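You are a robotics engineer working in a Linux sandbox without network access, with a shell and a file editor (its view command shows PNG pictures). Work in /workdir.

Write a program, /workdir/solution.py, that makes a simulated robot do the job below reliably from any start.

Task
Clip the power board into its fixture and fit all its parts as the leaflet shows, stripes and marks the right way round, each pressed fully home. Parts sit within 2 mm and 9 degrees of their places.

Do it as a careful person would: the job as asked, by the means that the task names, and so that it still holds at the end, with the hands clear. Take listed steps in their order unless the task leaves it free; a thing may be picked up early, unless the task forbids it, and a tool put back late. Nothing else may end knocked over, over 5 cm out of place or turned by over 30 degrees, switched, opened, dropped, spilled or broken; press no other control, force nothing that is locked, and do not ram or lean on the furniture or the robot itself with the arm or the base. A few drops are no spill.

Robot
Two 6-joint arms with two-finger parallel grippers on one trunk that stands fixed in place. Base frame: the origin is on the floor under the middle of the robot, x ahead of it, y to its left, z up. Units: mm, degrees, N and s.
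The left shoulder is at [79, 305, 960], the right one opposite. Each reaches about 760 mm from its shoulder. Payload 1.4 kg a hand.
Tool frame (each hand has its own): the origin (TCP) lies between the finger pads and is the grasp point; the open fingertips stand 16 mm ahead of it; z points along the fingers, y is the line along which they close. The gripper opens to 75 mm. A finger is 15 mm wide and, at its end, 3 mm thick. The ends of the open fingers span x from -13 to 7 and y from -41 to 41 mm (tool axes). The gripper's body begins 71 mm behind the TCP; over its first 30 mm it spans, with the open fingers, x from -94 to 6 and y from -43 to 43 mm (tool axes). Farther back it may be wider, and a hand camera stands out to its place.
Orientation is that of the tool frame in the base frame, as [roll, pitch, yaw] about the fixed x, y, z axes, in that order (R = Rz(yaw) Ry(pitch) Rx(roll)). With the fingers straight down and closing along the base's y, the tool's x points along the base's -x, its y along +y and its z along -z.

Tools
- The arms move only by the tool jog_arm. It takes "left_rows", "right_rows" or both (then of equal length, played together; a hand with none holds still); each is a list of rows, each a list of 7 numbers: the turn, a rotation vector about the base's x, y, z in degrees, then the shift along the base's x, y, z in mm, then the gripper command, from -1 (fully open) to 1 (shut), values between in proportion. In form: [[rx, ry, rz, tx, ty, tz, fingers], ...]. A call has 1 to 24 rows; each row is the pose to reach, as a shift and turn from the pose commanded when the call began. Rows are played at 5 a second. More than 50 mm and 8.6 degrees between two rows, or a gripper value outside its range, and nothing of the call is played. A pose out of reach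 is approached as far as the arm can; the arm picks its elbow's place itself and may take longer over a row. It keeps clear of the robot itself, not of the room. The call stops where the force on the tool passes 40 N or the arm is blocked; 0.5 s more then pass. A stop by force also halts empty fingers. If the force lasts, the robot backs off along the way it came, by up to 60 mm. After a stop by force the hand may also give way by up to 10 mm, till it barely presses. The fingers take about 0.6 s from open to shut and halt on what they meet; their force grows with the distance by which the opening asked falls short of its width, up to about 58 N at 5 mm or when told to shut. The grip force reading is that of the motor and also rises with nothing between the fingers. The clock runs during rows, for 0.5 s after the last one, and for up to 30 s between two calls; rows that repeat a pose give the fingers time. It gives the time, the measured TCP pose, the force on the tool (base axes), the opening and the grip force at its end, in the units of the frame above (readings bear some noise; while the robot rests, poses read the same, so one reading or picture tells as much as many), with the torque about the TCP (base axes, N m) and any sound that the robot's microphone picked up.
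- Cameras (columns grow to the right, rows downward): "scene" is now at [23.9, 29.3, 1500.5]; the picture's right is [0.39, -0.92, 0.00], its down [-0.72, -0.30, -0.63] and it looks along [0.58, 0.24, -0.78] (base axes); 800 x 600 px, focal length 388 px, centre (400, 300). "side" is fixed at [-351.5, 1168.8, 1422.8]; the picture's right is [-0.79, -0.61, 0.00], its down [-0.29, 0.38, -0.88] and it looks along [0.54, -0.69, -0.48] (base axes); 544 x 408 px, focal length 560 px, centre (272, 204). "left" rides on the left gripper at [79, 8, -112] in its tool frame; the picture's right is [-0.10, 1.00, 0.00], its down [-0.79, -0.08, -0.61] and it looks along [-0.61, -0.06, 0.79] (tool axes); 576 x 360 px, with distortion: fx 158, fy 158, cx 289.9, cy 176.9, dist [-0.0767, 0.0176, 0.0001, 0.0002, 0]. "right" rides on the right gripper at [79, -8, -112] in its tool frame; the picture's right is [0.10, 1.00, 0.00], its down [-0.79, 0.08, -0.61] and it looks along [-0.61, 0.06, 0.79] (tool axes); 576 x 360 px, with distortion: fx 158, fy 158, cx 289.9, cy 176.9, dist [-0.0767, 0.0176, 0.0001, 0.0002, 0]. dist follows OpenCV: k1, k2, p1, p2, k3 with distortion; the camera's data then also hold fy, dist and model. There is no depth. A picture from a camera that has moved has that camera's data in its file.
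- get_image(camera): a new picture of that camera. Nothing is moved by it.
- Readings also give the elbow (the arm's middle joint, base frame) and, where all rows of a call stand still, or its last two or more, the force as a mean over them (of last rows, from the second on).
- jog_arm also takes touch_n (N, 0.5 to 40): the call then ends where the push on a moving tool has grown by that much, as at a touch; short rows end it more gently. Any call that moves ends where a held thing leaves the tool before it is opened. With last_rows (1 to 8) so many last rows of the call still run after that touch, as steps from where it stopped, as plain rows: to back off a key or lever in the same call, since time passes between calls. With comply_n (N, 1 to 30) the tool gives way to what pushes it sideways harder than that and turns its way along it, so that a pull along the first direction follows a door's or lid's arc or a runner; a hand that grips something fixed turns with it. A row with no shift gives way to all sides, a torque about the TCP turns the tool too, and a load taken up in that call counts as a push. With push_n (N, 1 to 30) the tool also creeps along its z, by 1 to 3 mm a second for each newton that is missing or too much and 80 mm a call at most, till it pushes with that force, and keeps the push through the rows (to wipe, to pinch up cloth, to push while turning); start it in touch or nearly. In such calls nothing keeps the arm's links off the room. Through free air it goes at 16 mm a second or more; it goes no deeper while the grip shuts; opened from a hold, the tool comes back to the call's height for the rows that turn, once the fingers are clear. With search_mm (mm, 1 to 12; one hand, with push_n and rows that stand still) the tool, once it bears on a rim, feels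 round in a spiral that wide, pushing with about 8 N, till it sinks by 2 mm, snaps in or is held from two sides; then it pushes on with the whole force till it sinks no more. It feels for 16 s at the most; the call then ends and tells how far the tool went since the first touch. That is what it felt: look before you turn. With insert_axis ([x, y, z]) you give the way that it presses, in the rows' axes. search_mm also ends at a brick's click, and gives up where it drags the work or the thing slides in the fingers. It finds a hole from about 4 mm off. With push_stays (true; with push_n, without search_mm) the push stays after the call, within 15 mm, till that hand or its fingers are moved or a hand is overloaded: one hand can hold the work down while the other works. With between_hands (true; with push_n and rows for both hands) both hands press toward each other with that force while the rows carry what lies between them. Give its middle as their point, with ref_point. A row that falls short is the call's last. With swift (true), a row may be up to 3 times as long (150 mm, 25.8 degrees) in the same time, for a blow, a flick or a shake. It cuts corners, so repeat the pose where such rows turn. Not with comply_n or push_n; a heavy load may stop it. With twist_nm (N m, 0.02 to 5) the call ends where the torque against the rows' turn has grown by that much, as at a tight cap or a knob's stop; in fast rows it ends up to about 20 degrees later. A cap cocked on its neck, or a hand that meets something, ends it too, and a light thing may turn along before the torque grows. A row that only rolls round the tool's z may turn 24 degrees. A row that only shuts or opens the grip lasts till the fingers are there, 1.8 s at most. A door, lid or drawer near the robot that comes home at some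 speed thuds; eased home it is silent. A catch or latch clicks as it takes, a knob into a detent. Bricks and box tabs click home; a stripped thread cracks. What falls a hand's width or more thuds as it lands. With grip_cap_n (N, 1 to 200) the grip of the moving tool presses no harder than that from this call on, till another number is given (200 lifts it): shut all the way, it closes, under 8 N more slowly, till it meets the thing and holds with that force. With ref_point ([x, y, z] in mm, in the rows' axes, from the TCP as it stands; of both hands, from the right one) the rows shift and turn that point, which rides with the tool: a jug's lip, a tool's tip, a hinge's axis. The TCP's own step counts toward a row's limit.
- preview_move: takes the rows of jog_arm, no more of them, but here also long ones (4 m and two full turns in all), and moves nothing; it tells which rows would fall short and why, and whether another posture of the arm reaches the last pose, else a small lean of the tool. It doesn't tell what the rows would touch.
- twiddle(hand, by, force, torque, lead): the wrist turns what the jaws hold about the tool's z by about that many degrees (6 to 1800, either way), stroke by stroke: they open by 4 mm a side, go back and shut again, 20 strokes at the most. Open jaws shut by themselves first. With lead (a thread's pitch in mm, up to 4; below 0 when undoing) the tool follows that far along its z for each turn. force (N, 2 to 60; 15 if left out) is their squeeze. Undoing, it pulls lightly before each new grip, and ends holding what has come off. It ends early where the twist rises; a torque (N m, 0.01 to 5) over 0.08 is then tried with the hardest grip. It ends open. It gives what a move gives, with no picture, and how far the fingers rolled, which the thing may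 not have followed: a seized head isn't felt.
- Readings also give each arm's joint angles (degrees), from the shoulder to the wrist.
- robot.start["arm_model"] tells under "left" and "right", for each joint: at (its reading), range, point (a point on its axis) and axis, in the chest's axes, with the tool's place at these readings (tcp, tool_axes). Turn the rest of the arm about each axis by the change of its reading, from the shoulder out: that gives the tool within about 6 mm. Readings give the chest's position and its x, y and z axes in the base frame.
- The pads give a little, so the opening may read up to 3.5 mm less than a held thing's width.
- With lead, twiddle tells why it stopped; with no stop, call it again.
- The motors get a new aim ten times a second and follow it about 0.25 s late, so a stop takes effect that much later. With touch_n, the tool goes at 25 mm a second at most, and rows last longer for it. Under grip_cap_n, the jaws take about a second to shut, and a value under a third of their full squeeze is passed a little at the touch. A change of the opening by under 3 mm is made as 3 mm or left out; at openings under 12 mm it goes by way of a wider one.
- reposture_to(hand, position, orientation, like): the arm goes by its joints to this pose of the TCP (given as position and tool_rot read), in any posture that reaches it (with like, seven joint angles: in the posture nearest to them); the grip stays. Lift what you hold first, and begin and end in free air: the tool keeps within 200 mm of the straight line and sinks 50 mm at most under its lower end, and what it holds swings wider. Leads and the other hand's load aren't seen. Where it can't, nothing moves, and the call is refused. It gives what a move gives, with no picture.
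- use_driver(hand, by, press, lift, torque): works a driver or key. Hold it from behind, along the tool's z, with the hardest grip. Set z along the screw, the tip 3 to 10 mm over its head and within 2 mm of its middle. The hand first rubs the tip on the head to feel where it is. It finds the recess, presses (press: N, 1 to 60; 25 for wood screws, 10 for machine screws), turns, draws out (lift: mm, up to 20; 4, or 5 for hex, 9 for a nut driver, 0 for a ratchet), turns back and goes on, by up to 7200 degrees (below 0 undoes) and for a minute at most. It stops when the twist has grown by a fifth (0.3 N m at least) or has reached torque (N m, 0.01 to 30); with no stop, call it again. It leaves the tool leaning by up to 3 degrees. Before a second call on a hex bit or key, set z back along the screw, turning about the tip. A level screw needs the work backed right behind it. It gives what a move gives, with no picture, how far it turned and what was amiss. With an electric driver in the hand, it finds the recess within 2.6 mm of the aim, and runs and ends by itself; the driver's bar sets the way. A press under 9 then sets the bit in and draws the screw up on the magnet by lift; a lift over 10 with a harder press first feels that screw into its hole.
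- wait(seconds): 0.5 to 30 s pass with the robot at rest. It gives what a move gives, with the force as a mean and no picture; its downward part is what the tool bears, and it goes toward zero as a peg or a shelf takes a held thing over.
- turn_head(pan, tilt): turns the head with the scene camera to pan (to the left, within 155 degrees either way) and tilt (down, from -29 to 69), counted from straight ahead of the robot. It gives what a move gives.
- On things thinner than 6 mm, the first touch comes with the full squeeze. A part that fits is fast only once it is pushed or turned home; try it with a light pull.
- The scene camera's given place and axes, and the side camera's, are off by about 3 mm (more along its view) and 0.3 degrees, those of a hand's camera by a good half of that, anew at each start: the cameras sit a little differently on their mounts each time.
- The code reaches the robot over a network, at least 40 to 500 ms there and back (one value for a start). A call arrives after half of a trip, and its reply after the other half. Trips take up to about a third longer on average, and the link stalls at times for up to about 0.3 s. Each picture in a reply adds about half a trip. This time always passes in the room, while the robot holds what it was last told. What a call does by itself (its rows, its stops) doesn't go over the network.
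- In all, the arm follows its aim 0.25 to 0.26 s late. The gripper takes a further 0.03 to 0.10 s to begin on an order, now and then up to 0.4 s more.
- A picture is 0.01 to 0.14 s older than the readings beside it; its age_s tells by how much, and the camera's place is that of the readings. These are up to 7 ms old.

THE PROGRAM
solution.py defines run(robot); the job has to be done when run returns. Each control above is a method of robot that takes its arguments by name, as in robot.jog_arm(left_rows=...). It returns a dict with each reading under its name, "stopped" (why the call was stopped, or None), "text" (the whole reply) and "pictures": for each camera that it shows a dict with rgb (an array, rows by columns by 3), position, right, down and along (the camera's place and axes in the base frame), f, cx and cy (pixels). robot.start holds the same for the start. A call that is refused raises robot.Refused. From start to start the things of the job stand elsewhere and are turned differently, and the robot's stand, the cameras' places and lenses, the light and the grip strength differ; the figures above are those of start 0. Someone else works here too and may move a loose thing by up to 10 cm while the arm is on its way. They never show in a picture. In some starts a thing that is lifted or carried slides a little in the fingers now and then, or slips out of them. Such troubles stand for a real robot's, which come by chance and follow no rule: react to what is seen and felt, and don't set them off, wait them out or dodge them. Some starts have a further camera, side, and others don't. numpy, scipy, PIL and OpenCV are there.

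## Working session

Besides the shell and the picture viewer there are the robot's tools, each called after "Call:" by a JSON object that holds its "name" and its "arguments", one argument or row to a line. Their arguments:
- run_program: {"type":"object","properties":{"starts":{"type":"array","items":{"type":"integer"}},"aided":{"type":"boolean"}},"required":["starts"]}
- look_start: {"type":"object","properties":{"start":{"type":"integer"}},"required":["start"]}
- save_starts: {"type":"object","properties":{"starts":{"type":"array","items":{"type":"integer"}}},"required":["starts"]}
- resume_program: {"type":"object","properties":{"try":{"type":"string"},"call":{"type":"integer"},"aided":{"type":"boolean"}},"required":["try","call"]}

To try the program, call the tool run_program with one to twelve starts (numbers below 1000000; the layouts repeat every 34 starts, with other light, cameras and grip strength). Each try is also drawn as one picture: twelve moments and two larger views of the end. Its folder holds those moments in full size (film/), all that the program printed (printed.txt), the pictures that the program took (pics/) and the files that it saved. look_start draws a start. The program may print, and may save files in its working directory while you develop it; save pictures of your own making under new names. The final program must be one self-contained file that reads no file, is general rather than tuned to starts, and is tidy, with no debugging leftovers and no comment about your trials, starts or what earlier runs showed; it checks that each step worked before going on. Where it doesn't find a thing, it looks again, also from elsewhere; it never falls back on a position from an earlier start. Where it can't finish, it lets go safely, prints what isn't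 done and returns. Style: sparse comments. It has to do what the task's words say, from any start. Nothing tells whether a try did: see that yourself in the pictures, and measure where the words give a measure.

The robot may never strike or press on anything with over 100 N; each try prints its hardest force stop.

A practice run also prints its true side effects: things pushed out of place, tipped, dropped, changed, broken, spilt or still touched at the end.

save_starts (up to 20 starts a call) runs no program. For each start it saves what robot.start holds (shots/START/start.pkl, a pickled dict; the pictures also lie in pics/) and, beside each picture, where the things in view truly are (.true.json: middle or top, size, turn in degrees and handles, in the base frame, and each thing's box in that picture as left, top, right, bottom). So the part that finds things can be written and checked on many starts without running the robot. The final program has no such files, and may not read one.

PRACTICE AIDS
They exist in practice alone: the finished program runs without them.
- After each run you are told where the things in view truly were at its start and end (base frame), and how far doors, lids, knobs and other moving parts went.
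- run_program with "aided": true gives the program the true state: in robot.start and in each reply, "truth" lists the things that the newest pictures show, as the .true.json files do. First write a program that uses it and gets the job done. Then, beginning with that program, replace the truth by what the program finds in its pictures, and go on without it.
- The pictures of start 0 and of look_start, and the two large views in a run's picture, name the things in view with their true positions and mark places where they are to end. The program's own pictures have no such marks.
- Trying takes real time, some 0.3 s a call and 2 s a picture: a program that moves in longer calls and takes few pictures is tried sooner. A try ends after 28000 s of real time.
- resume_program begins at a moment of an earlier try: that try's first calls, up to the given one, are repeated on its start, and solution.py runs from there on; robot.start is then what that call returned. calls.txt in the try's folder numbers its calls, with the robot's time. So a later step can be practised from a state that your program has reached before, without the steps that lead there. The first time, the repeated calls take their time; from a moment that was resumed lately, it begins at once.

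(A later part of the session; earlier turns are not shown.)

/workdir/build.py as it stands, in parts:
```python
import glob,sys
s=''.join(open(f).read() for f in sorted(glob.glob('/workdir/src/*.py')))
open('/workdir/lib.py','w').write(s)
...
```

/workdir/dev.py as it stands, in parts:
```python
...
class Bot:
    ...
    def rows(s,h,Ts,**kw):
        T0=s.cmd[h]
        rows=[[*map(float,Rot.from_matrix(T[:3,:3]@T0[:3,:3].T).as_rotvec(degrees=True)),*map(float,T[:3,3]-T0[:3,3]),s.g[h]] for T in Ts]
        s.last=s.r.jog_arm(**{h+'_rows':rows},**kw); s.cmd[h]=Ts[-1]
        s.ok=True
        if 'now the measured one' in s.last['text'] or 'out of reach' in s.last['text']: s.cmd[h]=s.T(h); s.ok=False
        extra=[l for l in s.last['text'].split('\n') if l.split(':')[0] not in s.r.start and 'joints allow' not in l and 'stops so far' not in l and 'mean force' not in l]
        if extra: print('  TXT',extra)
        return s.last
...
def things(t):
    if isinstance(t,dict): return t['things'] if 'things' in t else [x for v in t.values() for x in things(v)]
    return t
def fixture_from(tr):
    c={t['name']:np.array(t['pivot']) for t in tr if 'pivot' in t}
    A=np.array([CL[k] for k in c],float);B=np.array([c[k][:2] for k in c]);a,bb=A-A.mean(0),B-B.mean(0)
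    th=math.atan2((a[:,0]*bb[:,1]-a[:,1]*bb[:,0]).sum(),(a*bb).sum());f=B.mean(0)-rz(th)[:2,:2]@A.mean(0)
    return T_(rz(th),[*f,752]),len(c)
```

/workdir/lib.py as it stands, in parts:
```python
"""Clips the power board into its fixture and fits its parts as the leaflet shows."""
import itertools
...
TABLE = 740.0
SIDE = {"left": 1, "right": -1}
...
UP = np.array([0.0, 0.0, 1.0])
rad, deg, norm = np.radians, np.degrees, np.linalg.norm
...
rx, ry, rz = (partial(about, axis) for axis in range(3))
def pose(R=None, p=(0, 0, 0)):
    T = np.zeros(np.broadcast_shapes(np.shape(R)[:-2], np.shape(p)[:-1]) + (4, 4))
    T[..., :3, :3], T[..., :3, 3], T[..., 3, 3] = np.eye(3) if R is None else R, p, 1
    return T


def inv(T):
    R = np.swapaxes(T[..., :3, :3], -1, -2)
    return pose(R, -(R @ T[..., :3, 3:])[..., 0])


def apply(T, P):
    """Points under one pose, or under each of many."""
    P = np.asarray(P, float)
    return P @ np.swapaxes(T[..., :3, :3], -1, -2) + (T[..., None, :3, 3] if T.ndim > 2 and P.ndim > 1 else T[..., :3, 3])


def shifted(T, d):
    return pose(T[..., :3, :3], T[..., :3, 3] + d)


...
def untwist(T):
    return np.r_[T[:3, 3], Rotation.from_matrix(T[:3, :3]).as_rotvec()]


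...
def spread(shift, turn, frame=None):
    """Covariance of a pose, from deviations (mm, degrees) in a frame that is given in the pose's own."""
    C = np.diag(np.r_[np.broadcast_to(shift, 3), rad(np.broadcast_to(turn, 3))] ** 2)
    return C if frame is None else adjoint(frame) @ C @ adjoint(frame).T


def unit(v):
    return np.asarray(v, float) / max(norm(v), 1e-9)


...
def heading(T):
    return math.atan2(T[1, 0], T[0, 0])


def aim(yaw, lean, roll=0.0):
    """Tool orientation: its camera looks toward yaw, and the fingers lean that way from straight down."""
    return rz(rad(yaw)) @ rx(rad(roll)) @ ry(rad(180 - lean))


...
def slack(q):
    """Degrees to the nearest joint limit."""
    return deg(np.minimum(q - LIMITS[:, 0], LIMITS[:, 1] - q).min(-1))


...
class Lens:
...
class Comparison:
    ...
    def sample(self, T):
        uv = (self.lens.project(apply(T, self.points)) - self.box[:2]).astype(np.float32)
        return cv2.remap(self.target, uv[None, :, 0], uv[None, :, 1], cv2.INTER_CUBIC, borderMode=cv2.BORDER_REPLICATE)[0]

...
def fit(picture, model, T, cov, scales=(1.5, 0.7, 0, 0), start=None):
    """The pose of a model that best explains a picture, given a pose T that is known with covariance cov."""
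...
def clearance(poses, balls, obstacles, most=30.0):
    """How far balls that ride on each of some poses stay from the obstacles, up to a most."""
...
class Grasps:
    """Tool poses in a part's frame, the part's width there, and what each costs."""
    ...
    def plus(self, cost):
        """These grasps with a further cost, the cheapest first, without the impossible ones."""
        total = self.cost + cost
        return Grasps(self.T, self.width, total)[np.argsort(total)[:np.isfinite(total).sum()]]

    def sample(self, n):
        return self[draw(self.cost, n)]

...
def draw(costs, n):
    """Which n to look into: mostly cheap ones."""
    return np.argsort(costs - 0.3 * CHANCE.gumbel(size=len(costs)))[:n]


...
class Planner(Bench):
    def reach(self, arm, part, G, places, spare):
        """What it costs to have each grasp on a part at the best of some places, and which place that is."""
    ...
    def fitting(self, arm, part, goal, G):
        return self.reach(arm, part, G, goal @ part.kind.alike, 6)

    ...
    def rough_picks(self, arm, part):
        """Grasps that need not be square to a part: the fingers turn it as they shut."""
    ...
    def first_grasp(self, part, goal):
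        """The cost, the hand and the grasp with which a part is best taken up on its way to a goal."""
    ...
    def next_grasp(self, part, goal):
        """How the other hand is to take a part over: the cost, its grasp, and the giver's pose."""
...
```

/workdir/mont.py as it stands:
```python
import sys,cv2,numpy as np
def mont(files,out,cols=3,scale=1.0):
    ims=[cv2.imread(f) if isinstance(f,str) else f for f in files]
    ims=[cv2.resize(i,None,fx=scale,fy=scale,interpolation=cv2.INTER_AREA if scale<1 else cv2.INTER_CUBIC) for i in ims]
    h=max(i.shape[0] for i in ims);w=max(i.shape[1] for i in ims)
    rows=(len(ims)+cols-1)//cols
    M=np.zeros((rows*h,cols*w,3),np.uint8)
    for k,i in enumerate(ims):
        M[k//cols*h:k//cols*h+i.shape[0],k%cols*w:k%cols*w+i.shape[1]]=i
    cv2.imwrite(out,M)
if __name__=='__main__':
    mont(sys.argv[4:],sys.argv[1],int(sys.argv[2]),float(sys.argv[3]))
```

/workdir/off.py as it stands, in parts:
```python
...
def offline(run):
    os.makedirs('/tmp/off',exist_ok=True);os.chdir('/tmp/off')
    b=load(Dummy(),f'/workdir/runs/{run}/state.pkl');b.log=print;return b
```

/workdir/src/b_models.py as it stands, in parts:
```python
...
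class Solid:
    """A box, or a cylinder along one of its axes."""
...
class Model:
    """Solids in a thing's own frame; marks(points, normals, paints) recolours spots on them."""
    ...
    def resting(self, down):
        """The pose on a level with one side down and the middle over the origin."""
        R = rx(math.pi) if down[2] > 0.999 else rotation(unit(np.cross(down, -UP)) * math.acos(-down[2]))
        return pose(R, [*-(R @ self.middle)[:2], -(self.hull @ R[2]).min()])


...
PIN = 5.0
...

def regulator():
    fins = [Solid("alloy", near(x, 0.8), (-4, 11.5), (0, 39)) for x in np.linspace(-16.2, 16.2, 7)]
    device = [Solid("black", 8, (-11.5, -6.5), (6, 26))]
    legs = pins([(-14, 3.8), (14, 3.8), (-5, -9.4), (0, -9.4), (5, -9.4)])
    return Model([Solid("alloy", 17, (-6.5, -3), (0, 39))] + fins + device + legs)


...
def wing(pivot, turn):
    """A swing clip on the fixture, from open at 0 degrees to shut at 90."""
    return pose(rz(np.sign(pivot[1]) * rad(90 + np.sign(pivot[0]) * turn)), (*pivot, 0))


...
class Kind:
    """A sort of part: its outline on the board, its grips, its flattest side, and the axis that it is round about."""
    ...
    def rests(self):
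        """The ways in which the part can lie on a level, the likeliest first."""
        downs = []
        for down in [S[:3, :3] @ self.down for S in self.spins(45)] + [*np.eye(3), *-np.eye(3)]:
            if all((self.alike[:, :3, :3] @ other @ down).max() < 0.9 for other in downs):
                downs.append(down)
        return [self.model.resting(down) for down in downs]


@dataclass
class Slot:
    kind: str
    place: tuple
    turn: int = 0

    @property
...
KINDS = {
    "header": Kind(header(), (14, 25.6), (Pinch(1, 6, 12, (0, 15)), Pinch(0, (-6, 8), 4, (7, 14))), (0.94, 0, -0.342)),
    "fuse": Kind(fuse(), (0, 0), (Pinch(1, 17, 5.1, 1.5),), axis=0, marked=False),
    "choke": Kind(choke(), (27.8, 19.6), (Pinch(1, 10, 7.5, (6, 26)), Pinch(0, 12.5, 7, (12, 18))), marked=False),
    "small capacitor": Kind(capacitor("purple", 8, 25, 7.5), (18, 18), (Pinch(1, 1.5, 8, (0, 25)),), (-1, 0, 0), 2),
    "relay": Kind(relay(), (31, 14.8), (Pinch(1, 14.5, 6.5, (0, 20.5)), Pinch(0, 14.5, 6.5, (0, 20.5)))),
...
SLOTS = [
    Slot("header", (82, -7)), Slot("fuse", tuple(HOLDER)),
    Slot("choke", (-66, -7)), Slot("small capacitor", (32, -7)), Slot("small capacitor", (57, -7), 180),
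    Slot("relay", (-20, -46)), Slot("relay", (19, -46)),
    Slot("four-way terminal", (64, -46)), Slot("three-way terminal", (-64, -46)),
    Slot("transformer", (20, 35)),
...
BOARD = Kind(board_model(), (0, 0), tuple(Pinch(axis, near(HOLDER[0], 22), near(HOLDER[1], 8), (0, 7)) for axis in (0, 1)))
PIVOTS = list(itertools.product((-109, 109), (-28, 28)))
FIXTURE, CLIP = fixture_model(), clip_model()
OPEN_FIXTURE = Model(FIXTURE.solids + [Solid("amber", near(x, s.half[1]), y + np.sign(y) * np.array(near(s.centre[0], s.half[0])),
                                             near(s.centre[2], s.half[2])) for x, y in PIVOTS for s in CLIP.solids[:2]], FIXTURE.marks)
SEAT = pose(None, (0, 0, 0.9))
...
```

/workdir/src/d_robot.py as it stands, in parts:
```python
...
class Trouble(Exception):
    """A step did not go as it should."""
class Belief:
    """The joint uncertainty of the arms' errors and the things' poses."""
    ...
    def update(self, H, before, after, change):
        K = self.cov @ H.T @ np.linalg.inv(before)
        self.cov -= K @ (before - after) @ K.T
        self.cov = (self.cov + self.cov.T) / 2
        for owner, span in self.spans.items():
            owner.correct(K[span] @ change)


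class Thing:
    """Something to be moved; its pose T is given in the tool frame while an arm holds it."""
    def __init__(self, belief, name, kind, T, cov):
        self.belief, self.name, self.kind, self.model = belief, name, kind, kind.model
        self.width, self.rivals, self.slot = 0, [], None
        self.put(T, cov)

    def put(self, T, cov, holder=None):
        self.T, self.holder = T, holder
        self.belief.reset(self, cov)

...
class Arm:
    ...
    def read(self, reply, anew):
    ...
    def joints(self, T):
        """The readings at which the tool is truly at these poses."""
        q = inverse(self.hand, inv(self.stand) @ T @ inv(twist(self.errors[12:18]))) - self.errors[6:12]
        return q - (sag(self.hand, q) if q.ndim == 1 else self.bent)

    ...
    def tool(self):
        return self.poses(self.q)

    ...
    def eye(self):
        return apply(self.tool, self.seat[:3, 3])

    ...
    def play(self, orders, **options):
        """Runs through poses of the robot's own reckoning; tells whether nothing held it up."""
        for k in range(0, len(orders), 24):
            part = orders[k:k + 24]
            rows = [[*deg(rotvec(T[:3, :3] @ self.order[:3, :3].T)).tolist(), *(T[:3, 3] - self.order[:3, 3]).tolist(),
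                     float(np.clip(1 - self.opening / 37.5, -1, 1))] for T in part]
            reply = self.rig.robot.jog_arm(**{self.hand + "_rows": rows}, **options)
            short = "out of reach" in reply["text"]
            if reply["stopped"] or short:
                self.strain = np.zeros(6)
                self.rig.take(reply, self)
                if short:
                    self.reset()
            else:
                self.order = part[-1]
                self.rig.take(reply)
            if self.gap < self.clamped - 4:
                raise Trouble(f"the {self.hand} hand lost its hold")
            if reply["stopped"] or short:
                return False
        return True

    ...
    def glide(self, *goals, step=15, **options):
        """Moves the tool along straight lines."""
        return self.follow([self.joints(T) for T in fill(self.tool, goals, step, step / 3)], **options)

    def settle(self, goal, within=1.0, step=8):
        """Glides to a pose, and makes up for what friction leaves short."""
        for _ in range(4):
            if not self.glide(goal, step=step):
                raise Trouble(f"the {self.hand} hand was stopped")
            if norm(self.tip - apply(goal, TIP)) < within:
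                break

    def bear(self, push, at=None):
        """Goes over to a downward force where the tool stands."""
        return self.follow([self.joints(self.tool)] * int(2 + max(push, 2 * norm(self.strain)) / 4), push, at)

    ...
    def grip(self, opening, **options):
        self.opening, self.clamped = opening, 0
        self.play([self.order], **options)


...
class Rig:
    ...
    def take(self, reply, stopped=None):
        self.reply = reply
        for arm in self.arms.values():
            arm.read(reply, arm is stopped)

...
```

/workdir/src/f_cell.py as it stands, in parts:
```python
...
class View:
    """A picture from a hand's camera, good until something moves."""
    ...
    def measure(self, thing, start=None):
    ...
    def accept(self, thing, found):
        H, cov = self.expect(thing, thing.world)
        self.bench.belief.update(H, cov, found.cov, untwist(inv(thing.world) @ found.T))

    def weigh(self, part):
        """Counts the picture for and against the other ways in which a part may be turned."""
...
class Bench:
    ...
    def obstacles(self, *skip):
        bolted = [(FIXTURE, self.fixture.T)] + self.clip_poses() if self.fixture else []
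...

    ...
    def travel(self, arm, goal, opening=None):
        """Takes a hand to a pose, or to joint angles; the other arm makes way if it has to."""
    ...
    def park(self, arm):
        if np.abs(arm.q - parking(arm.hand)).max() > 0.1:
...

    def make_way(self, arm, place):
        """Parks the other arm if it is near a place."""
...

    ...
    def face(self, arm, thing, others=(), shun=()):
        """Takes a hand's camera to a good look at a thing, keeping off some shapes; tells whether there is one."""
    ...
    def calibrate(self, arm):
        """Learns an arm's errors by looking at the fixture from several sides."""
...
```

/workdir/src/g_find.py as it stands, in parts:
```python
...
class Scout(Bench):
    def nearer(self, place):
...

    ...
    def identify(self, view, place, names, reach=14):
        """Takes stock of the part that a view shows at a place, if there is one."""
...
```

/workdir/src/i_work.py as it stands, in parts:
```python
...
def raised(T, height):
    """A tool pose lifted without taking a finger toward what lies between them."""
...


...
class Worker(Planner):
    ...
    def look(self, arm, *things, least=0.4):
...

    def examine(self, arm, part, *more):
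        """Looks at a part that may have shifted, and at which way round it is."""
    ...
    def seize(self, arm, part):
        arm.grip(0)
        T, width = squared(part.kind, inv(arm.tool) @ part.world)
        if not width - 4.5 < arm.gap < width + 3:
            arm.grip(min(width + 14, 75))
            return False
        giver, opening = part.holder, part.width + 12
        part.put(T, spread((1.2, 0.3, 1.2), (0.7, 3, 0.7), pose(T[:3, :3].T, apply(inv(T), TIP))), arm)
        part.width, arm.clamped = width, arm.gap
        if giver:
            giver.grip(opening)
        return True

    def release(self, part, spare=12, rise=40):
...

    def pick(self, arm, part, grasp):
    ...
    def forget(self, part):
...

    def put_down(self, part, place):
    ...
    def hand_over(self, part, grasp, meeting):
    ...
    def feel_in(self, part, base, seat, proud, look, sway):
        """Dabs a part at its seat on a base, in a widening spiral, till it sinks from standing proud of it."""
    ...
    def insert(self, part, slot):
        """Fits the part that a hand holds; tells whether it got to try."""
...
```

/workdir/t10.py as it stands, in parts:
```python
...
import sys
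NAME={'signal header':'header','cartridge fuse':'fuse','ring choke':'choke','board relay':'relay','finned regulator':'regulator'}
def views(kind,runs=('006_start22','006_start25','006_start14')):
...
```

```bash
cd /workdir && cat > src/j_job.py <<'E'


# ---------------------------------------------------------------- the job

class Job(Worker):
    def resting_places(self, part):
        """Poses in which a part can be left for the time being."""
        if part is self.board:
            places = self.fixture.T @ pose(rz(rad([s * a for s in (-1, 1) for a in range(60, 121, 15)])), (0, 0, 5.8))
            return places, np.zeros(len(places))
        spots = apply(self.fixture.T, [(x, y, 0) for x in range(-340, 341, 20) for y in range(-185, 150, 20)]) * (1, 1, 0) + TABLE * UP
        room = clearance(pose(None, spots), np.array([(0, 0, 4, 0.0)]), self.obstacles(part), 70.0)
        cost = np.where((room > 30) & self.bare(spots), 25 / np.maximum(room, 1) + norm((spots - (390, 0, 0))[:, :2], axis=1) / 250, np.inf)
        spots, cost = (a[draw(cost, min(25, np.isfinite(cost).sum()))] for a in (spots, cost))
        turns = pose(rz(rad(np.arange(0, 360, 20)))) @ np.array(part.kind.steady)[:, None]
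        places = pose(None, spots)[:, None] @ turns.reshape(-1, 4, 4)
        return places.reshape(-1, 4, 4), np.repeat(cost, places.shape[1])

    def set_aside(self, part, goal):
        """Moves a part to where it can be taken up well for its goal."""
        if not part.holder:
            arm, G = min(((arm, self.rough_picks(arm, part)) for arm in self.arms.values()), key=lambda o: o[1].cost.min(initial=np.inf))
            if not len(G):
                raise Trouble(f"no hand can get at the {part.name}")
            if not self.pick(arm, part, G[:1]):
                return
        arm, grasp, (places, cost) = part.holder, part.grasp, self.resting_places(part)
        ways = Grasps(places @ grasp.T[0], np.full(len(places), part.width), cost)
        ways = ways.plus(self.reach(arm, part, ways, np.eye(4)[None], 12)[0]).sample(6)
        if not len(ways):
            raise Trouble(f"there is nowhere to put the {part.name} down")
        held, best = part.T, (np.inf, ways.T[0] @ part.T)
        for T, own in zip(ways.T, ways.cost):
            part.T, part.holder = T @ held, None
            best = min(best, (self.first_grasp(part, goal)[0] + own / 2, part.T), key=lambda b: b[0])
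            if best[0] < 3:
                break
        part.T, part.holder = held, arm
        self.put_down(part, best[1])

    def fetch(self, part, goal):
        """Takes a part up by a grasp that leads on to its goal."""
        for limit in (4.5, 4.5, 7, 12):
            cost, arm, grasp = self.first_grasp(part, goal)
            self.planned(part, cost, arm, grasp)
            if cost >= limit:
                self.set_aside(part, goal)
            elif self.pick(arm, part, grasp):
                return
        raise Trouble(f"there is no good grasp on the {part.name}")

    def planned(self, *a):
        pass

    def check(self, part):
        """Looks at a loose part from a new side."""
        arm = self.nearer(part.middle)
        self.make_way(arm, part.middle)
        if self.face(arm, part, part.eyes[-1:]) and not self.examine(arm, part):
            self.forget(part)

    def clear_fixture(self):
        self.take_stock()
        for part in list(self.parts):
            if (np.abs(apply(inv(self.fixture.T), part.middle)[:2]) < (140, 100)).all() or part.holder:
                if not part.holder:
                    self.check(part)
                self.set_aside(part, self.fixture.T @ SEAT @ next(s for s in SLOTS if s.kind == part.name).seat)

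    def lay_board(self):
        board, fixture = self.board, self.fixture
        if not board.holder:
            self.check(board)
            self.fetch(board, fixture.T @ SEAT)
        arm = board.holder
        if not np.isfinite(self.fitting(arm, board, fixture.T @ SEAT, board.grasp)[0][0]):
            self.set_aside(board, fixture.T @ SEAT)
            raise Trouble("the board has to be gripped anew")
        self.make_way(arm, fixture.T[:3, 3])
        self.travel(arm, shifted(fixture.T, 28 * UP) @ inv(board.T))
        self.examine(arm, board, fixture)
        arm.settle(shifted(fixture.T, 22 * UP) @ inv(board.T), 1.5)
        if not self.feel_in(board, fixture, SEAT, 3.5, lambda: self.look(arm, board, fixture), 0.3):
            raise Trouble("the board doesn't go into its fixture")
        arm.bear(6, board.middle)
        arm.bear(0, board.middle)
        self.release(board)
        self.examine(arm, board, fixture)
        off = inv(fixture.T @ SEAT) @ board.T
        if norm(off[:2, 3]) > 2 or apply(off, [(x, y, 0) for x in (-100, 100) for y in (-65, 65)])[:, 2].max() > 1.8:
            raise Trouble("the board doesn't lie flat in its fixture")

    def stroke(self, pivot):
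        """The hand and the poses with which a clip is turned on from where it stands."""
        turns, best = np.r_[np.arange(min(self.clips[pivot], 80), 88, 6), 93], (np.inf, None, None)
        W = self.fixture.T @ np.array([wing(pivot, turn) for turn in turns])
        for arm, lean, flip in itertools.product(self.arms.values(), range(0, 51, 5), (1, -1)):
            z = aim(deg(math.atan2(W[0, 1, 3] - 300 * SIDE[arm.hand], W[0, 0, 3] - 60)), lean)[:, 2]
            y = flip * unit(np.cross(z, W[:, :3, 0]))
            x = np.cross(y, z)
            T = pose(np.stack([x, y, 0 * x + z], -1), apply(W, (3, 0, 8.5)) - 16 * z - 0.75 * x)
            n = int(np.argmin(np.r_[np.minimum(slack(arm.joints(T)), slack(arm.joints(shifted(T, 25 * UP)))) > 3, False]))
            cost = lean / 12 + 2.5 * (n < len(T)) * (1 - n / 2 / len(T))
            if n >= min(len(T), 4) and cost < best[0]:
                best = cost, arm, T[:n]
        if best[1] is None:
            raise Trouble("a clip is out of reach")
        return best[1:]

    def read_clip(self, arm, pivot):
        view = View(self, arm)
        view.observe(self.board)
        picture = view.picture()
        found = max((fit(picture, CLIP, self.fixture.T @ wing(pivot, turn), spread(1, (0.3, 0.3, 6)), (0.8, 0, 0)) for turn in range(0, 91, 15)),
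                    key=lambda e: e.gain)
        self.note(view, self.board, found)
        self.clips[pivot] = 45 + np.sign(pivot[0] * pivot[1]) * deg(heading(inv(self.fixture.T @ wing(pivot, 45)) @ found.T))

    def shut_clip(self, pivot):
        for _ in range(4):
            arm, poses = self.stroke(pivot)
            self.make_way(arm, poses[0, :3, 3])
            self.travel(arm, shifted(poses[0], 20 * UP), 17)
            self.look(arm, self.board)
            arm.settle(poses[0], 1.2, 6)
            arm.grip(0)
            arm.glide(*poses[1:], poses[-1], step=24)
            arm.grip(17)
            arm.glide(shifted(arm.tool, 25 * UP), step=10)
            self.read_clip(arm, pivot)
            if self.clips[pivot] > 83:
                return
        raise Trouble("a clip doesn't shut")

    def fit_part(self, slot):
        part = next((part for part in self.parts if part.holder), None)
        if part is None:
            part = self.find(slot.kind)
            self.check(part)
            self.fetch(part, self.board.T @ slot.seat)
        for _ in range(5):
            goal = self.board.T @ slot.seat
            direct = self.fitting(part.holder, part, goal, part.grasp)[0][0]
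            cost, grasp, meeting = self.next_grasp(part, goal) if direct > 1.8 else (np.inf, None, None)
            self.planned(part, direct, cost, grasp)
            if cost < direct:
                self.hand_over(part, grasp, meeting)
            elif not np.isfinite(direct):
                break
            elif self.insert(part, slot):
                return
        self.set_aside(part, goal)
        raise Trouble(f"the {part.name} has to be gripped anew")

    def find(self, name):
        for _ in range(3):
            loose = [part for part in self.parts if part.name == name and not part.slot]
            if loose:
                return min(loose, key=lambda part: norm(part.middle - self.fixture.T[:3, 3]))
            self.take_stock()
        raise Trouble(f"no {name} is to be seen")

    def recover(self):
        """Takes the hands up into free air, and forgets what they have lost."""
        for arm in self.arms.values():
            load = self.held(arm)
            if load and arm.gap < arm.clamped - 4:
                load.put(load.world, spread(30, 20))
                if load is not self.board:
                    self.parts.remove(load)
                arm.grip(30)
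            if self.room(arm, arm.tool[None])[0] < 15:
                arm.glide(raised(arm.tool, 40), step=10)

    def attempt(self, step, *args):
        for left in range(5, -1, -1):
            try:
                return step(*args)
            except Trouble as trouble:
                self.troubled(trouble)
                if not left:
                    raise
                self.recover()

    def troubled(self, trouble):
        pass
E
python - <<'E'
def sub(f,a,b,n=1):
    s=open(f).read(); assert a in s,(f,a); open(f,'w').write(s.replace(a,b,n))
sub('src/b_models.py','''        return [self.model.resting(down) for down in downs]
''','''        return [self.model.resting(down) for down in downs]

    @cached_property
    def steady(self):
        """The rests on which it doesn't topple."""
        ways = rz(rad(np.arange(0, 360, 10)))[:, :, 0]
        feet = [P[P[:, 2] < 0.6] for P in (apply(T, self.model.hull) for T in self.rests)]
        return [T for T, P in zip(self.rests, feet) if (P @ ways.T).max(0).min() > 1.5]
''')
sub('src/d_robot.py',"self.width, self.rivals, self.slot = 0, [], None","self.width, self.rivals, self.eyes, self.slot = 0, [], [], None")
sub('src/f_cell.py',"""        self.bench.belief.update(H, cov, found.cov, untwist(inv(thing.world) @ found.T))
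""","""        self.bench.belief.update(H, cov, found.cov, untwist(inv(thing.world) @ found.T))
        thing.eyes.append(self.arm.eye)
""")
sub('src/i_work.py',"if not width - 4.5 < arm.gap < width + 3:","if not width - 4.5 - PIN * (abs(T[1, 2]) > 0.9) < arm.gap < width + 3:")
E
cat > exp.py <<'E'
import sys; sys.path.insert(0,'/workdir')
from lib import *
import pickle,time,os,json,traceback
from dev import fixture_from,things
np.set_printoptions(precision=1,suppress=True,linewidth=200)
NAME={'signal header':'header','cartridge fuse':'fuse','ring choke':'choke','board relay':'relay','finned regulator':'regulator'}
def tw(T): return untwist(T)*[1,1,1,57.3,57.3,57.3]
def show(c,size=200,gam=.7):
    ims=[c.seen,np.where(c.free[...,None],c.drawn,0)]
    k=size/max(c.seen.shape[:2]); ims=[(255*(i.clip(0,255)/255)**gam).astype(np.uint8) for i in ims]
    return np.hstack([cv2.resize(i[::-1,::-1,::-1],None,fx=k,fy=k,interpolation=cv2.INTER_CUBIC) for i in ims])
class Counted:
    "counts the calls, and keeps what stopped them"
    def __init__(s,r,n=0): s.r=r;s.n=n;s.start=r.start;s.Refused=r.Refused;s.log=print
    def __getattr__(s,k):
        def f(**kw):
            s.n+=1;r=getattr(s.r,k)(**kw)
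            extra=[l[:150] for l in r['text'].split('\n') if l.startswith('stopped') or 'out of reach' in l or 'sound' in l or 'heard' in l]
            if extra: s.log('  !!',extra)
            return r
        return f
def kindof(n): return Kind(OPEN_FIXTURE) if n=='fixture' else BOARD if n=='board' else KINDS[n]
class Dev(Job):
    n=0;cheat=True
    def log(s,*a):
        with open('log.txt','a') as f: print(f"{s.rig.reply['t']:.0f}",*[round(float(x),2) if isinstance(x,(float,np.floating)) else x for x in a],file=f)
    def keep(s,view,thing,**kw):
        s.n+=1;p=view.picture(thing)
        if not hasattr(view,'file'): view.file=f'shot{s.n:03d}.png';cv2.imwrite(view.file,p.rgb[...,::-1])
        lab=lambda t:(t.name,t.world)
        pickle.dump(dict(name=thing and thing.name,hand=view.arm.hand,file=view.file,f=p.lens.f,centre=p.lens.centre,dist=p.lens.dist,soft=p.lens.softness,camera=p.camera,T=thing and thing.world,
            tools=[(a.hand,a.gap,a.tool) for a in s.arms.values()],held=thing and thing.holder and thing.holder.hand,others=[lab(t) for t in s.parts if t is not thing],**kw),open(f'fit{s.n:03d}.pkl','wb'))
    def note(s,view,thing,found):
        s.keep(view,thing,match=found.match)
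        s.log('  see',s.n,view.arm.hand[0],thing.name[:9],round(found.match,2),int(found.gain),*([tw(inv(view.before)@thing.world)] if thing.name not in('board','fixture') and hasattr(view,'before') else []))
        if found.last: cv2.imwrite(f'fit{s.n:03d}.jpg',show(found.last))
    def weighed(s,part,ways,fits):
        o=sorted(range(len(fits)),key=lambda k:-ways[k][1]-fits[k].gain)
        s.log('  weigh',len(ways),[(k,int(ways[k][1]),int(fits[k].gain)) for k in o[:4]])
    def identified(s,view,place,found):
        s.keep(view,None,place=place);s.log('ident',s.n,place,{n[:8]:[int(g[0].gain) for g in f[:4]] for n,f in found.items()})
    def dabbed(s,part,k,spot,landed,turn): s.log('  dab',k,spot,landed,turn)
    def pressed(s,arm,push): s.log('  press',push,arm.force,*[tw(inv(s.board.T)@p.world) for p in s.parts if p.holder])
    def planned(s,part,a,b,G): s.log('plan',part.name,a,getattr(b,'hand',b),G and (G.width[0],tw(G.T[0])))
    def troubled(s,t): s.log('TROUBLE',t)
    def truth(s,cam='scene'): return things(s.rig.robot.get_image(camera=cam)['truth'])
    def mark(s,what):
        s.log('==',what,'call',s.rig.robot.n,'cpu',int(time.process_time()));dump(s,f'state{s.rig.robot.n}.pkl')
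    def seize(s,arm,part):
        w=part.world;r=super().seize(arm,part);s.log('  seize',arm.hand,r,arm.gap,part.width,tw(inv(w)@part.world));return r
    def sits(s,part,slot):
        s.log('  sits',tw(inv(s.board.T@slot.seat)@part.T));return super().sits(part,slot)
    def read_clip(s,arm,p): super().read_clip(arm,p);s.log('  clip',p,arm.hand,s.clips[p])
_obs=View.observe
def observe(s,thing,least=.5): s.before=thing.world;return _obs(s,thing,least)
View.observe=observe
def allthings(b): return [t for t in b.belief.spans if isinstance(t,Thing)]
def dump(b,name):
    r,lenses,rep,fu=b.rig.robot,b.rig.lenses,b.rig.reply,b.furniture
    for t in allthings(b): t.kind=t.model=None
    b.rig.robot=b.rig.reply=None;b.furniture=[(m.solids,T) for m,T in fu];b.calls=r.n
    b.rig.lenses={k:(dict(f=l.f,cx=l.centre[0]+.5,cy=l.centre[1]+.5,dist=l.dist),l.height,l.width,l.softness) for k,l in lenses.items()}
    pickle.dump(b,open(name,'wb'));b.rig.robot,b.rig.lenses,b.rig.reply,b.furniture=r,lenses,rep,fu;rekind(b)
def rekind(b):
    for t in allthings(b):
        t.kind=kindof(t.name);t.model=t.kind.model
        if t.slot: t.slot=SLOTS[SLOTS.index(t.slot)]
def load(robot,name,cls=None):
    b=pickle.load(open('/workdir/runs/'+name+'.pkl','rb'));b.__class__=cls or b.__class__;b.rig.robot=Counted(robot,b.calls);b.rig.robot.log=b.log;b.rig.reply=robot.start;b.n=0
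    for k,(d,h,w,soft) in b.rig.lenses.items(): b.rig.lenses[k]=Lens(dict(d,rgb=np.zeros((h,w,3))));b.rig.lenses[k].softness=soft
    b.furniture=[(Model(s),T) for s,T in b.furniture];rekind(b);return b
def txt(b): return [l for l in b.rig.reply['text'].split('\n') if (l.split(':')[0] not in b.rig.reply or l.startswith('stopped')) and 'joints allow' not in l and 'stops so far' not in l]+[b.rig.reply['stopped']]
class Aided(Dev):
    "coarse places from the truth"
    def bare(s,spots): return np.ones(len(spots),bool)
    def survey(s,start):
        from tab import truth
        d=os.getcwd();os.chdir('/workdir');tr=truth(start%34);os.chdir(d)
        for a in s.arms.values(): s.park(a)
        s.rig.take(s.rig.robot.turn_head(pan=0,tilt=58));s.tr=tr+s.truth();F,n=fixture_from(s.tr);F[2,3]=751.1
        s.fixture=Thing(s.belief,'fixture',Kind(OPEN_FIXTURE),F,spread(.01,.001));s.clips=dict.fromkeys(PIVOTS,0)
        t=next(t for t in tr if t['name']=='power board')
        s.board=Thing(s.belief,'board',BOARD,pose(rz(rad(t['yaw'])),np.array(t['centre'])-(0,0,7)),spread(6,6))
        s.furniture=[(Model([Solid('pink',(-430,-190),(-135,-70),(-11,-2)),Solid('pink',(200,400),90,(-11,-2)),Solid('white',210,(200,300),(-11,280))]),F)]
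        s.todo=[(NAME.get(t['name'],t['name']),np.array(t['centre'])) for t in tr if NAME.get(t['name'],t['name']) in KINDS]
    def take_stock(s):
        if not s.todo and len(s.parts)<13:
            for a in s.arms.values(): s.park(a)
            s.todo=[(NAME.get(t['name'],t['name']),np.array(t['centre'])) for t in s.truth() if NAME.get(t['name'],t['name']) in KINDS]
            s.todo=[(n,c) for n,c in s.todo if not any(p.name==n and norm(p.middle-c)<20 for p in s.parts)]
        s.todo.sort(key=lambda t:math.atan2(t[1][0]-60,t[1][1]-300*np.sign(t[1][1]))+10*(t[1][1]>0))
        while s.todo:
            n,c=s.todo.pop();a=s.nearer(c);k=KINDS[n];probe=Thing(Belief(),n,k,pose(None,c-k.model.middle),np.eye(6))
            s.make_way(a,c);s.face(a,probe);p=s.identify(View(s,a),c+np.r_[np.random.normal(0,3,2),0],[n])
            if p: s.log('  found',n,p.middle-c,'down',-p.T[2,:3],len(p.rivals));s.note(View.last,p,View.last.measure(p))
_init=View.__init__
def init(s,*a): _init(s,*a);View.last=s
View.__init__=init
def begin(robot,cls=Aided):
    r=Counted(robot);b=cls(r);r.log=b.log;return b
def startno(): return int(os.getcwd().split('start')[-1].split('_')[0])
E
cat > solution.py <<'E'
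import sys; sys.path.insert(0,'/workdir')
from exp import *
def run(robot):
    b=begin(robot);b.survey(startno())
    for a in b.arms.values(): b.make_way(a,b.fixture.T[:3,3]);b.calibrate(a)
    b.mark('calibrated')
    b.take_stock();b.mark('stock')
    for p in list(b.parts): b.attempt(lambda:p in b.parts and b.check(p))
    b.mark('checked')
E
python build.py && python - <<'E'
from exp import *
for n,k in KINDS.items(): print(n,len(k.rests),[tuple(np.round(-T[2,:3],1)) for T in k.steady][:9] if k.axis is None else len(k.steady),len(k.flips))
E
```

```text
header 6 [(np.float64(0.9), np.float64(-0.0), np.float64(-0.3)), (np.float64(-0.0), np.float64(1.0), np.float64(-0.0)), (np.float64(-0.0), np.float64(-0.0), np.float64(1.0)), (np.float64(-1.0), np.float64(-0.0), np.float64(-0.0)), (np.float64(-0.0), np.float64(-1.0), np.float64(-0.0))] 3
fuse 2 1 0
choke 4 [(np.float64(-0.0), np.float64(-0.0), np.float64(-1.0)), (np.float64(1.0), np.float64(-0.0), np.float64(-0.0))] 2
small capacitor 10 9 23
relay 6 [(np.float64(-0.0), np.float64(-0.0), np.float64(-1.0)), (np.float64(1.0), np.float64(-0.0), np.float64(-0.0)), (np.float64(-0.0), np.float64(1.0), np.float64(-0.0)), (np.float64(-0.0), np.float64(-0.0), np.float64(1.0)), (np.float64(-1.0), np.float64(-0.0), np.float64(-0.0)), (np.float64(-0.0), np.float64(-1.0), np.float64(-0.0))] 3
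four-way terminal 6 [(np.float64(-0.0), np.float64(-1.0), np.float64(-0.0)), (np.float64(1.0), np.float64(-0.0), np.float64(-0.0)), (np.float64(-0.0), np.float64(1.0), np.float64(-0.0)), (np.float64(-0.0), np.float64(-0.0), np.float64(1.0)), (np.float64(-1.0), np.float64(-0.0), np.float64(-0.0))] 3
three-way terminal 6 [(np.float64(-0.0), np.float64(-1.0), np.float64(-0.0)), (np.float64(1.0), np.float64(-0.0), np.float64(-0.0)), (np.float64(-0.0), np.float64(1.0), np.float64(-0.0)), (np.float64(-0.0), np.float64(-0.0), np.float64(1.0)), (np.float64(-1.0), np.float64(-0.0), np.float64(-0.0))] 3
transformer 6 [(np.float64(-0.0), np.float64(-0.0), np.float64(-1.0)), (np.float64(1.0), np.float64(-0.0), np.float64(-0.0)), (np.float64(-0.0), np.float64(1.0), np.float64(-0.0)), (np.float64(-0.0), np.float64(-0.0), np.float64(1.0)), (np.float64(-1.0), np.float64(-0.0), np.float64(-0.0)), (np.float64(-0.0), np.float64(-1.0), np.float64(-0.0))] 3
regulator 6 [(np.float64(-0.0), np.float64(-1.0), np.float64(-0.0)), (np.float64(1.0), np.float64(-0.0), np.float64(-0.0)), (np.float64(-0.0), np.float64(1.0), np.float64(-0.0)), (np.float64(-0.0), np.float64(-0.0), np.float64(1.0)), (np.float64(-1.0), np.float64(-0.0), np.float64(-0.0)), (np.float64(-0.0), np.float64(-0.0), np.float64(-1.0))] 3
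large capacitor 10 9 23
```

Call:
{"name": "run_program", "arguments": {
  "starts": [17]
}}

```text
start 17: the program crashed; ended at 9 s after 4 calls; force stops 0; side effects: none; picture: runs/026_start17/film.png
truly, at the start (base frame, mm): power board middle [608.0, 369.0, 764.0], turned -36.0 degrees; signal header middle [605.0, -150.0, 746.0], turned 17.0 degrees; small capacitor middle [217.0, -422.0, 748.0], turned 177.0 degrees; small capacitor middle [251.0, -343.0, 748.0], turned -71.0 degrees; board relay middle [574.0, -304.0, 753.0], turned 47.0 degrees; board relay middle [525.0, -223.0, 753.0], turned -139.0 degrees; ring choke middle [318.0, 232.0, 756.0], turned -114.0 degrees; transformer middle [280.0, -301.0, 760.0], turned -69.0 degrees; three-way terminal middle [331.0, 23.0, 747.0], turned 63.0 degrees; four-way terminal middle [442.0, -216.0, 747.0], turned 20.0 degrees; large capacitor middle [274.0, -38.0, 752.0], turned -55.0 degrees; large capacitor middle [296.0, 126.0, 752.0], turned -107.0 degrees; finned regulator middle [599.0, -404.0, 751.0], turned -30.0 degrees; cartridge fuse middle [270.0, -229.0, 745.0], turned 95.0 degrees; front right swing clip middle [402.0, -147.0, 759.0], turned to 0.0 degrees (shut 0.0, open 90.0); front left swing clip middle [435.0, 68.0, 759.0], turned to 0.0 degrees (shut 0.0, open 90.0)
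truly, at the end (base frame, mm): power board middle [608.0, 369.0, 764.0], turned -36.0 degrees; signal header middle [605.0, -150.0, 746.0], turned 17.0 degrees; small capacitor middle [217.0, -422.0, 748.0], turned 177.0 degrees; small capacitor middle [251.0, -343.0, 748.0], turned -71.0 degrees; board relay middle [574.0, -304.0, 753.0], turned 47.0 degrees; board relay middle [525.0, -223.0, 753.0], turned -139.0 degrees; ring choke middle [318.0, 232.0, 756.0], turned -114.0 degrees; transformer middle [280.0, -301.0, 760.0], turned -69.0 degrees; three-way terminal middle [331.0, 23.0, 747.0], turned 63.0 degrees; four-way terminal middle [442.0, -216.0, 747.0], turned 20.0 degrees; large capacitor middle [274.0, -38.0, 752.0], turned -55.0 degrees; large capacitor middle [296.0, 126.0, 752.0], turned -107.0 degrees; finned regulator middle [599.0, -404.0, 751.0], turned -30.0 degrees; cartridge fuse middle [270.0, -229.0, 745.0], turned 95.0 degrees; wide kitting plate middle [385.0, -338.0, 749.0], turned -99.0 degrees
truly, parts that move: front right swing clip turns from 0 (shut) to 90 (open) degrees: 0 at the start, 0 to 0 on the way, 0 at the end; front left swing clip turns from 0 (shut) to 90 (open) degrees: 0 at the start, 0 to 0 on the way, 0 at the end; back right swing clip turns from 0 (shut) to 90 (open) degrees: 0 at the start, 0 to 0 on the way, 0 at the end
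Traceback (most recent call last):
  File "solution.py", line 4, in run
    b=begin(robot);b.survey(startno())
                   ~~~~~~~~^^^^^^^^^^^
  File "/workdir/exp.py", line 80, in survey
    s.rig.take(s.rig.robot.turn_head(pan=0,tilt=58));s.tr=tr+s.truth();F,n=fixture_from(s.tr);F[2,3]=751.1
                                                             ~~~~~~~^^
  File "/workdir/exp.py", line 46, in truth
    def truth(s,cam='scene'): return things(s.rig.robot.get_image(camera=cam)['truth'])
                                            ~~~~~~~~~~~~~~~~~~~~~~~~~~~~~~~~~^^^^^^^^^
KeyError: 'truth'
```

Call:
{"name": "run_program", "arguments": {
  "starts": [17],
  "aided": true
}}

```text
start 17: the program crashed; ended at 146 s after 70 calls; force stops 0; side effects: none; picture: runs/027_start17/film.png
truly, at the start (base frame, mm): power board middle [608.0, 369.0, 764.0], turned -36.0 degrees; signal header middle [605.0, -150.0, 746.0], turned 17.0 degrees; small capacitor middle [217.0, -422.0, 748.0], turned 177.0 degrees; small capacitor middle [251.0, -343.0, 748.0], turned -71.0 degrees; board relay middle [574.0, -304.0, 753.0], turned 47.0 degrees; board relay middle [525.0, -223.0, 753.0], turned -139.0 degrees; ring choke middle [318.0, 232.0, 756.0], turned -114.0 degrees; transformer middle [280.0, -301.0, 760.0], turned -69.0 degrees; three-way terminal middle [331.0, 23.0, 747.0], turned 63.0 degrees; four-way terminal middle [442.0, -216.0, 747.0], turned 20.0 degrees; large capacitor middle [274.0, -38.0, 752.0], turned -55.0 degrees; large capacitor middle [296.0, 126.0, 752.0], turned -107.0 degrees; finned regulator middle [599.0, -404.0, 751.0], turned -30.0 degrees; cartridge fuse middle [270.0, -229.0, 745.0], turned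 95.0 degrees; front right swing clip middle [402.0, -147.0, 759.0], turned to 0.0 degrees (shut 0.0, open 90.0); front left swing clip middle [435.0, 68.0, 759.0], turned to 0.0 degrees (shut 0.0, open 90.0)
truly, at the end (base frame, mm): power board middle [608.0, 369.0, 764.0], turned -36.0 degrees; signal header middle [605.0, -150.0, 746.0], turned 17.0 degrees; small capacitor middle [217.0, -422.0, 748.0], turned 177.0 degrees; small capacitor middle [251.0, -343.0, 748.0], turned -71.0 degrees; board relay middle [574.0, -304.0, 753.0], turned 47.0 degrees; board relay middle [525.0, -223.0, 753.0], turned -139.0 degrees; ring choke middle [318.0, 232.0, 756.0], turned -114.0 degrees; transformer middle [280.0, -301.0, 760.0], turned -69.0 degrees; three-way terminal middle [331.0, 23.0, 747.0], turned 63.0 degrees; four-way terminal middle [442.0, -216.0, 747.0], turned 20.0 degrees; large capacitor middle [274.0, -38.0, 752.0], turned -55.0 degrees; large capacitor middle [296.0, 126.0, 752.0], turned -107.0 degrees; finned regulator middle [599.0, -404.0, 751.0], turned -30.0 degrees; cartridge fuse middle [270.0, -229.0, 745.0], turned 95.0 degrees; wide kitting plate middle [385.0, -338.0, 749.0], turned -99.0 degrees; back right swing clip middle [465.0, -157.0, 759.0], turned to 0.0 degrees (shut 0.0, open 90.0)
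truly, parts that move: front right swing clip turns from 0 (shut) to 90 (open) degrees: 0 at the start, 0 to 0 on the way, 0 at the end; front left swing clip turns from 0 (shut) to 90 (open) degrees: 0 at the start, 0 to 0 on the way, 0 at the end; back right swing clip turns from 0 (shut) to 90 (open) degrees: 0 at the start, 0 to 0 on the way, 0 at the end; back left swing clip turns from 0 (shut) to 90 (open) degrees: 0 at the start, 0 to 0 on the way, 0 at the end
Traceback (most recent call last):
  File "solution.py", line 8, in run
    for p in list(b.parts): b.attempt(lambda:p in b.parts and b.check(p))
                            ~~~~~~~~~^^^^^^^^^^^^^^^^^^^^^^^^^^^^^^^^^^^^
  File "/workdir/lib.py", line 2073, in attempt
    return step(*args)
  File "solution.py", line 8, in <lambda>
    for p in list(b.parts): b.attempt(lambda:p in b.parts and b.check(p))
                                                              ~~~~~~~^^^
  File "/workdir/lib.py", line 1954, in check
    if self.face(arm, part, part.eyes[-1:]) and not self.examine(arm, part):
       ~~~~~~~~~^^^^^^^^^^^^^^^^^^^^^^^^^^^
  File "/workdir/lib.py", line 1500, in face
    self.travel(arm, T)
    ~~~~~~~~~~~^^^^^^^^
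  File "/workdir/lib.py", line 1457, in travel
    raise Trouble(f"the {arm.hand} arm has no clear way")
lib.Trouble: the right arm has no clear way
```

```bash
cd /workdir && sed -i 's/^0*//' /dev/null; grep -v fixture runs/027_start17/log.txt | cut -c1-170 | head -70; cat > last.sh <<'E'
R=$(ls -d runs/* | tail -1); echo $R; grep -v "fixture 0" $R/log.txt | cut -c1-180 | tail -${1:-60}
E
cat > fits.py <<'E'
import sys,cv2,glob,numpy as np
from mont import mont
run=glob.glob(f'runs/{sys.argv[1]}*')[0];ns=[]
for a in sys.argv[3:]:
    p=list(map(int,a.split(':')));ns+=list(range(*p)) if len(p)>1 else p
ims=[]
for n in ns:
    i=cv2.imread(f'{run}/fit{n:03d}.jpg')
    if i is not None: cv2.putText(i,str(n),(2,14),0,.5,(0,255,255),1);ims.append(i)
mont(ims,'v/a.png',int(sys.argv[2]),.8)
E
rm -f v/*.png; python fits.py 027 4 15:42
```

```text
66 == calibrated call 35 cpu 4
79 ident 15 [331.7  19.9 747. ] {'three-wa': []}
82 ident 16 [297.5 131.9 752. ] {'large ca': [-106, -179, -320, -361]}
86 ident 17 [317.5 227.7 756. ] {'choke': [646, 643, -443]}
86   weigh 3 [(0, 0, 645), (1, 0, -47), (2, 0, -349)]
86   found choke [0.8 0.5 2.3] down [ 0. -0. -1.] 0
86   see 18 l choke 0.69 638
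90 ident 19 [ 214.4 -422.5  748. ] {'small ca': [160, 118, 14, -52]}
90   weigh 27 [(0, 0, 221), (11, 0, 217), (16, 0, 191), (5, 0, 178)]
90   found small capacitor [ 0.  -4.5  0.7] down [0.3 1.  0.1] 4
90   see 20 r small cap 0.72 212
93 ident 21 [ 249.1 -343.   748. ] {'small ca': []}
97 ident 22 [ 595.8 -402.6  751. ] {'regulato': [-52, -140, -447, -525]}
100 ident 23 [ 572.6 -302.9  753. ] {'relay': [496]}
100   weigh 4 [(0, 0, 498), (3, 0, 273), (2, 0, 268), (1, 0, 254)]
100   found relay [ 0.2 -1.4  1.7] down [-0.   0.1 -1. ] 0
100   see 24 r relay 0.69 500
104 ident 25 [ 283.2 -303.3  760. ] {'transfor': [-260, -407, -563, -729]}
108 ident 26 [ 523.3 -216.4  753. ] {'relay': [330, 158]}
108   weigh 4 [(0, 0, 318), (3, 0, 157), (1, 0, 154), (2, 0, 148)]
108   found relay [ 0.9 -2.   1.6] down [-0.  -0.1 -1. ] 0
108   see 27 r relay 0.76 322
111 ident 28 [ 443.9 -217.   747. ] {'four-way': [496, 492, 439, 438]}
111   weigh 5 [(0, 0, 500), (3, 0, 492), (2, 0, 454), (1, 0, 447)]
111   found four-way terminal [-0.1 -3.5  0.9] down [ 0. -1. -0.] 3
111   see 29 r four-way  0.77 502
115 ident 30 [ 604.2 -146.2  746. ] {'header': [690, 359, 160, -274]}
115   weigh 9 [(0, 0, 685), (1, 0, 578), (3, 0, 555), (5, 0, 445)]
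115   found header [0.3 0.6 1.8] down [ 0.9  0.  -0.3] 0
115   see 31 r header 0.89 691
121 ident 32 [ 265.  -228.5  745. ] {'fuse': [140, 137]}
121   weigh 1 [(0, 0, 170)]
121   found fuse [  1.4 -10.9  -0.1] down [-0.   0.5 -0.9] 0
121   see 33 r fuse 0.58 136
124 ident 34 [274.1 -40.9 752. ] {'large ca': [450, 422, 240, 99]}
124   weigh 24 [(5, 0, 530), (10, 0, 511), (2, 0, 487), (4, 0, 480)]
124   found large capacitor [-2.7  1.7 -0.1] down [-1.  -0.1 -0. ] 3
124   see 35 r large cap 0.64 483
124 == stock call 63 cpu 21
130   see 36 l choke 0.55 129 [ 0.6 -1.1  0.1 -1.6 -0.9 -2.9]
134   weigh 5 [(2, -3, 141), (0, 0, 52), (1, -43, 77), (3, -56, 73)]
134   see 37 r small cap 0.57 159 [-0.6  1.8 -0.5  4.  -1.4  4.1]
140   see 38 r relay 0.79 504 [ 0.9 -2.  -0.5  1.5  0.1  1.2]
146 TROUBLE the right arm has no clear way
146 TROUBLE the right arm has no clear way
146 TROUBLE the right arm has no clear way
146 TROUBLE the right arm has no clear way
146 TROUBLE the right arm has no clear way
146 TROUBLE the right arm has no clear waysed: couldn't edit /dev/null: not a regular file
[ WARN:0@0.012] global loadsave.cpp:275 findDecoder imread_('runs/027_start17/fit015.jpg'): can't open/read file: check file path/integrity
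[ WARN:0@0.012] global loadsave.cpp:275 findDecoder imread_('runs/027_start17/fit016.jpg'): can't open/read file: check file path/integrity
[ WARN:0@0.012] global loadsave.cpp:275 findDecoder imread_('runs/027_start17/fit017.jpg'): can't open/read file: check file path/integrity
[ WARN:0@0.013] global loadsave.cpp:275 findDecoder imread_('runs/027_start17/fit019.jpg'): can't open/read file: check file path/integrity
[ WARN:0@0.013] global loadsave.cpp:275 findDecoder imread_('runs/027_start17/fit021.jpg'): can't open/read file: check file path/integrity
[ WARN:0@0.013] global loadsave.cpp:275 findDecoder imread_('runs/027_start17/fit022.jpg'): can't open/read file: check file path/integrity
[ WARN:0@0.013] global loadsave.cpp:275 findDecoder imread_('runs/027_start17/fit023.jpg'): can't open/read file: check file path/integrity
[ WARN:0@0.014] global loadsave.cpp:275 findDecoder imread_('runs/027_start17/fit025.jpg'): can't open/read file: check file path/integrity
[ WARN:0@0.014] global loadsave.cpp:275 findDecoder imread_('runs/027_start17/fit026.jpg'): can't open/read file: check file path/integrity
[ WARN:0@0.014] global loadsave.cpp:275 findDecoder imread_('runs/027_start17/fit028.jpg'): can't open/read file: check file path/integrity
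[ WARN:0@0.014] global loadsave.cpp:275 findDecoder imread_('runs/027_start17/fit030.jpg'): can't open/read file: check file path/integrity
[ WARN:0@0.015] global loadsave.cpp:275 findDecoder imread_('runs/027_start17/fit032.jpg'): can't open/read file: check file path/integrity
[ WARN:0@0.015] global loadsave.cpp:275 findDecoder imread_('runs/027_start17/fit034.jpg'): can't open/read file: check file path/integrity
[ WARN:0@0.016] global loadsave.cpp:275 findDecoder imread_('runs/027_start17/fit039.jpg'): can't open/read file: check file path/integrity
[ WARN:0@0.016] global loadsave.cpp:275 findDecoder imread_('runs/027_start17/fit040.jpg'): can't open/read file: check file path/integrity
[ WARN:0@0.016] global loadsave.cpp:275 findDecoder imread_('runs/027_start17/fit041.jpg'): can't open/read file: check file path/integrity
```

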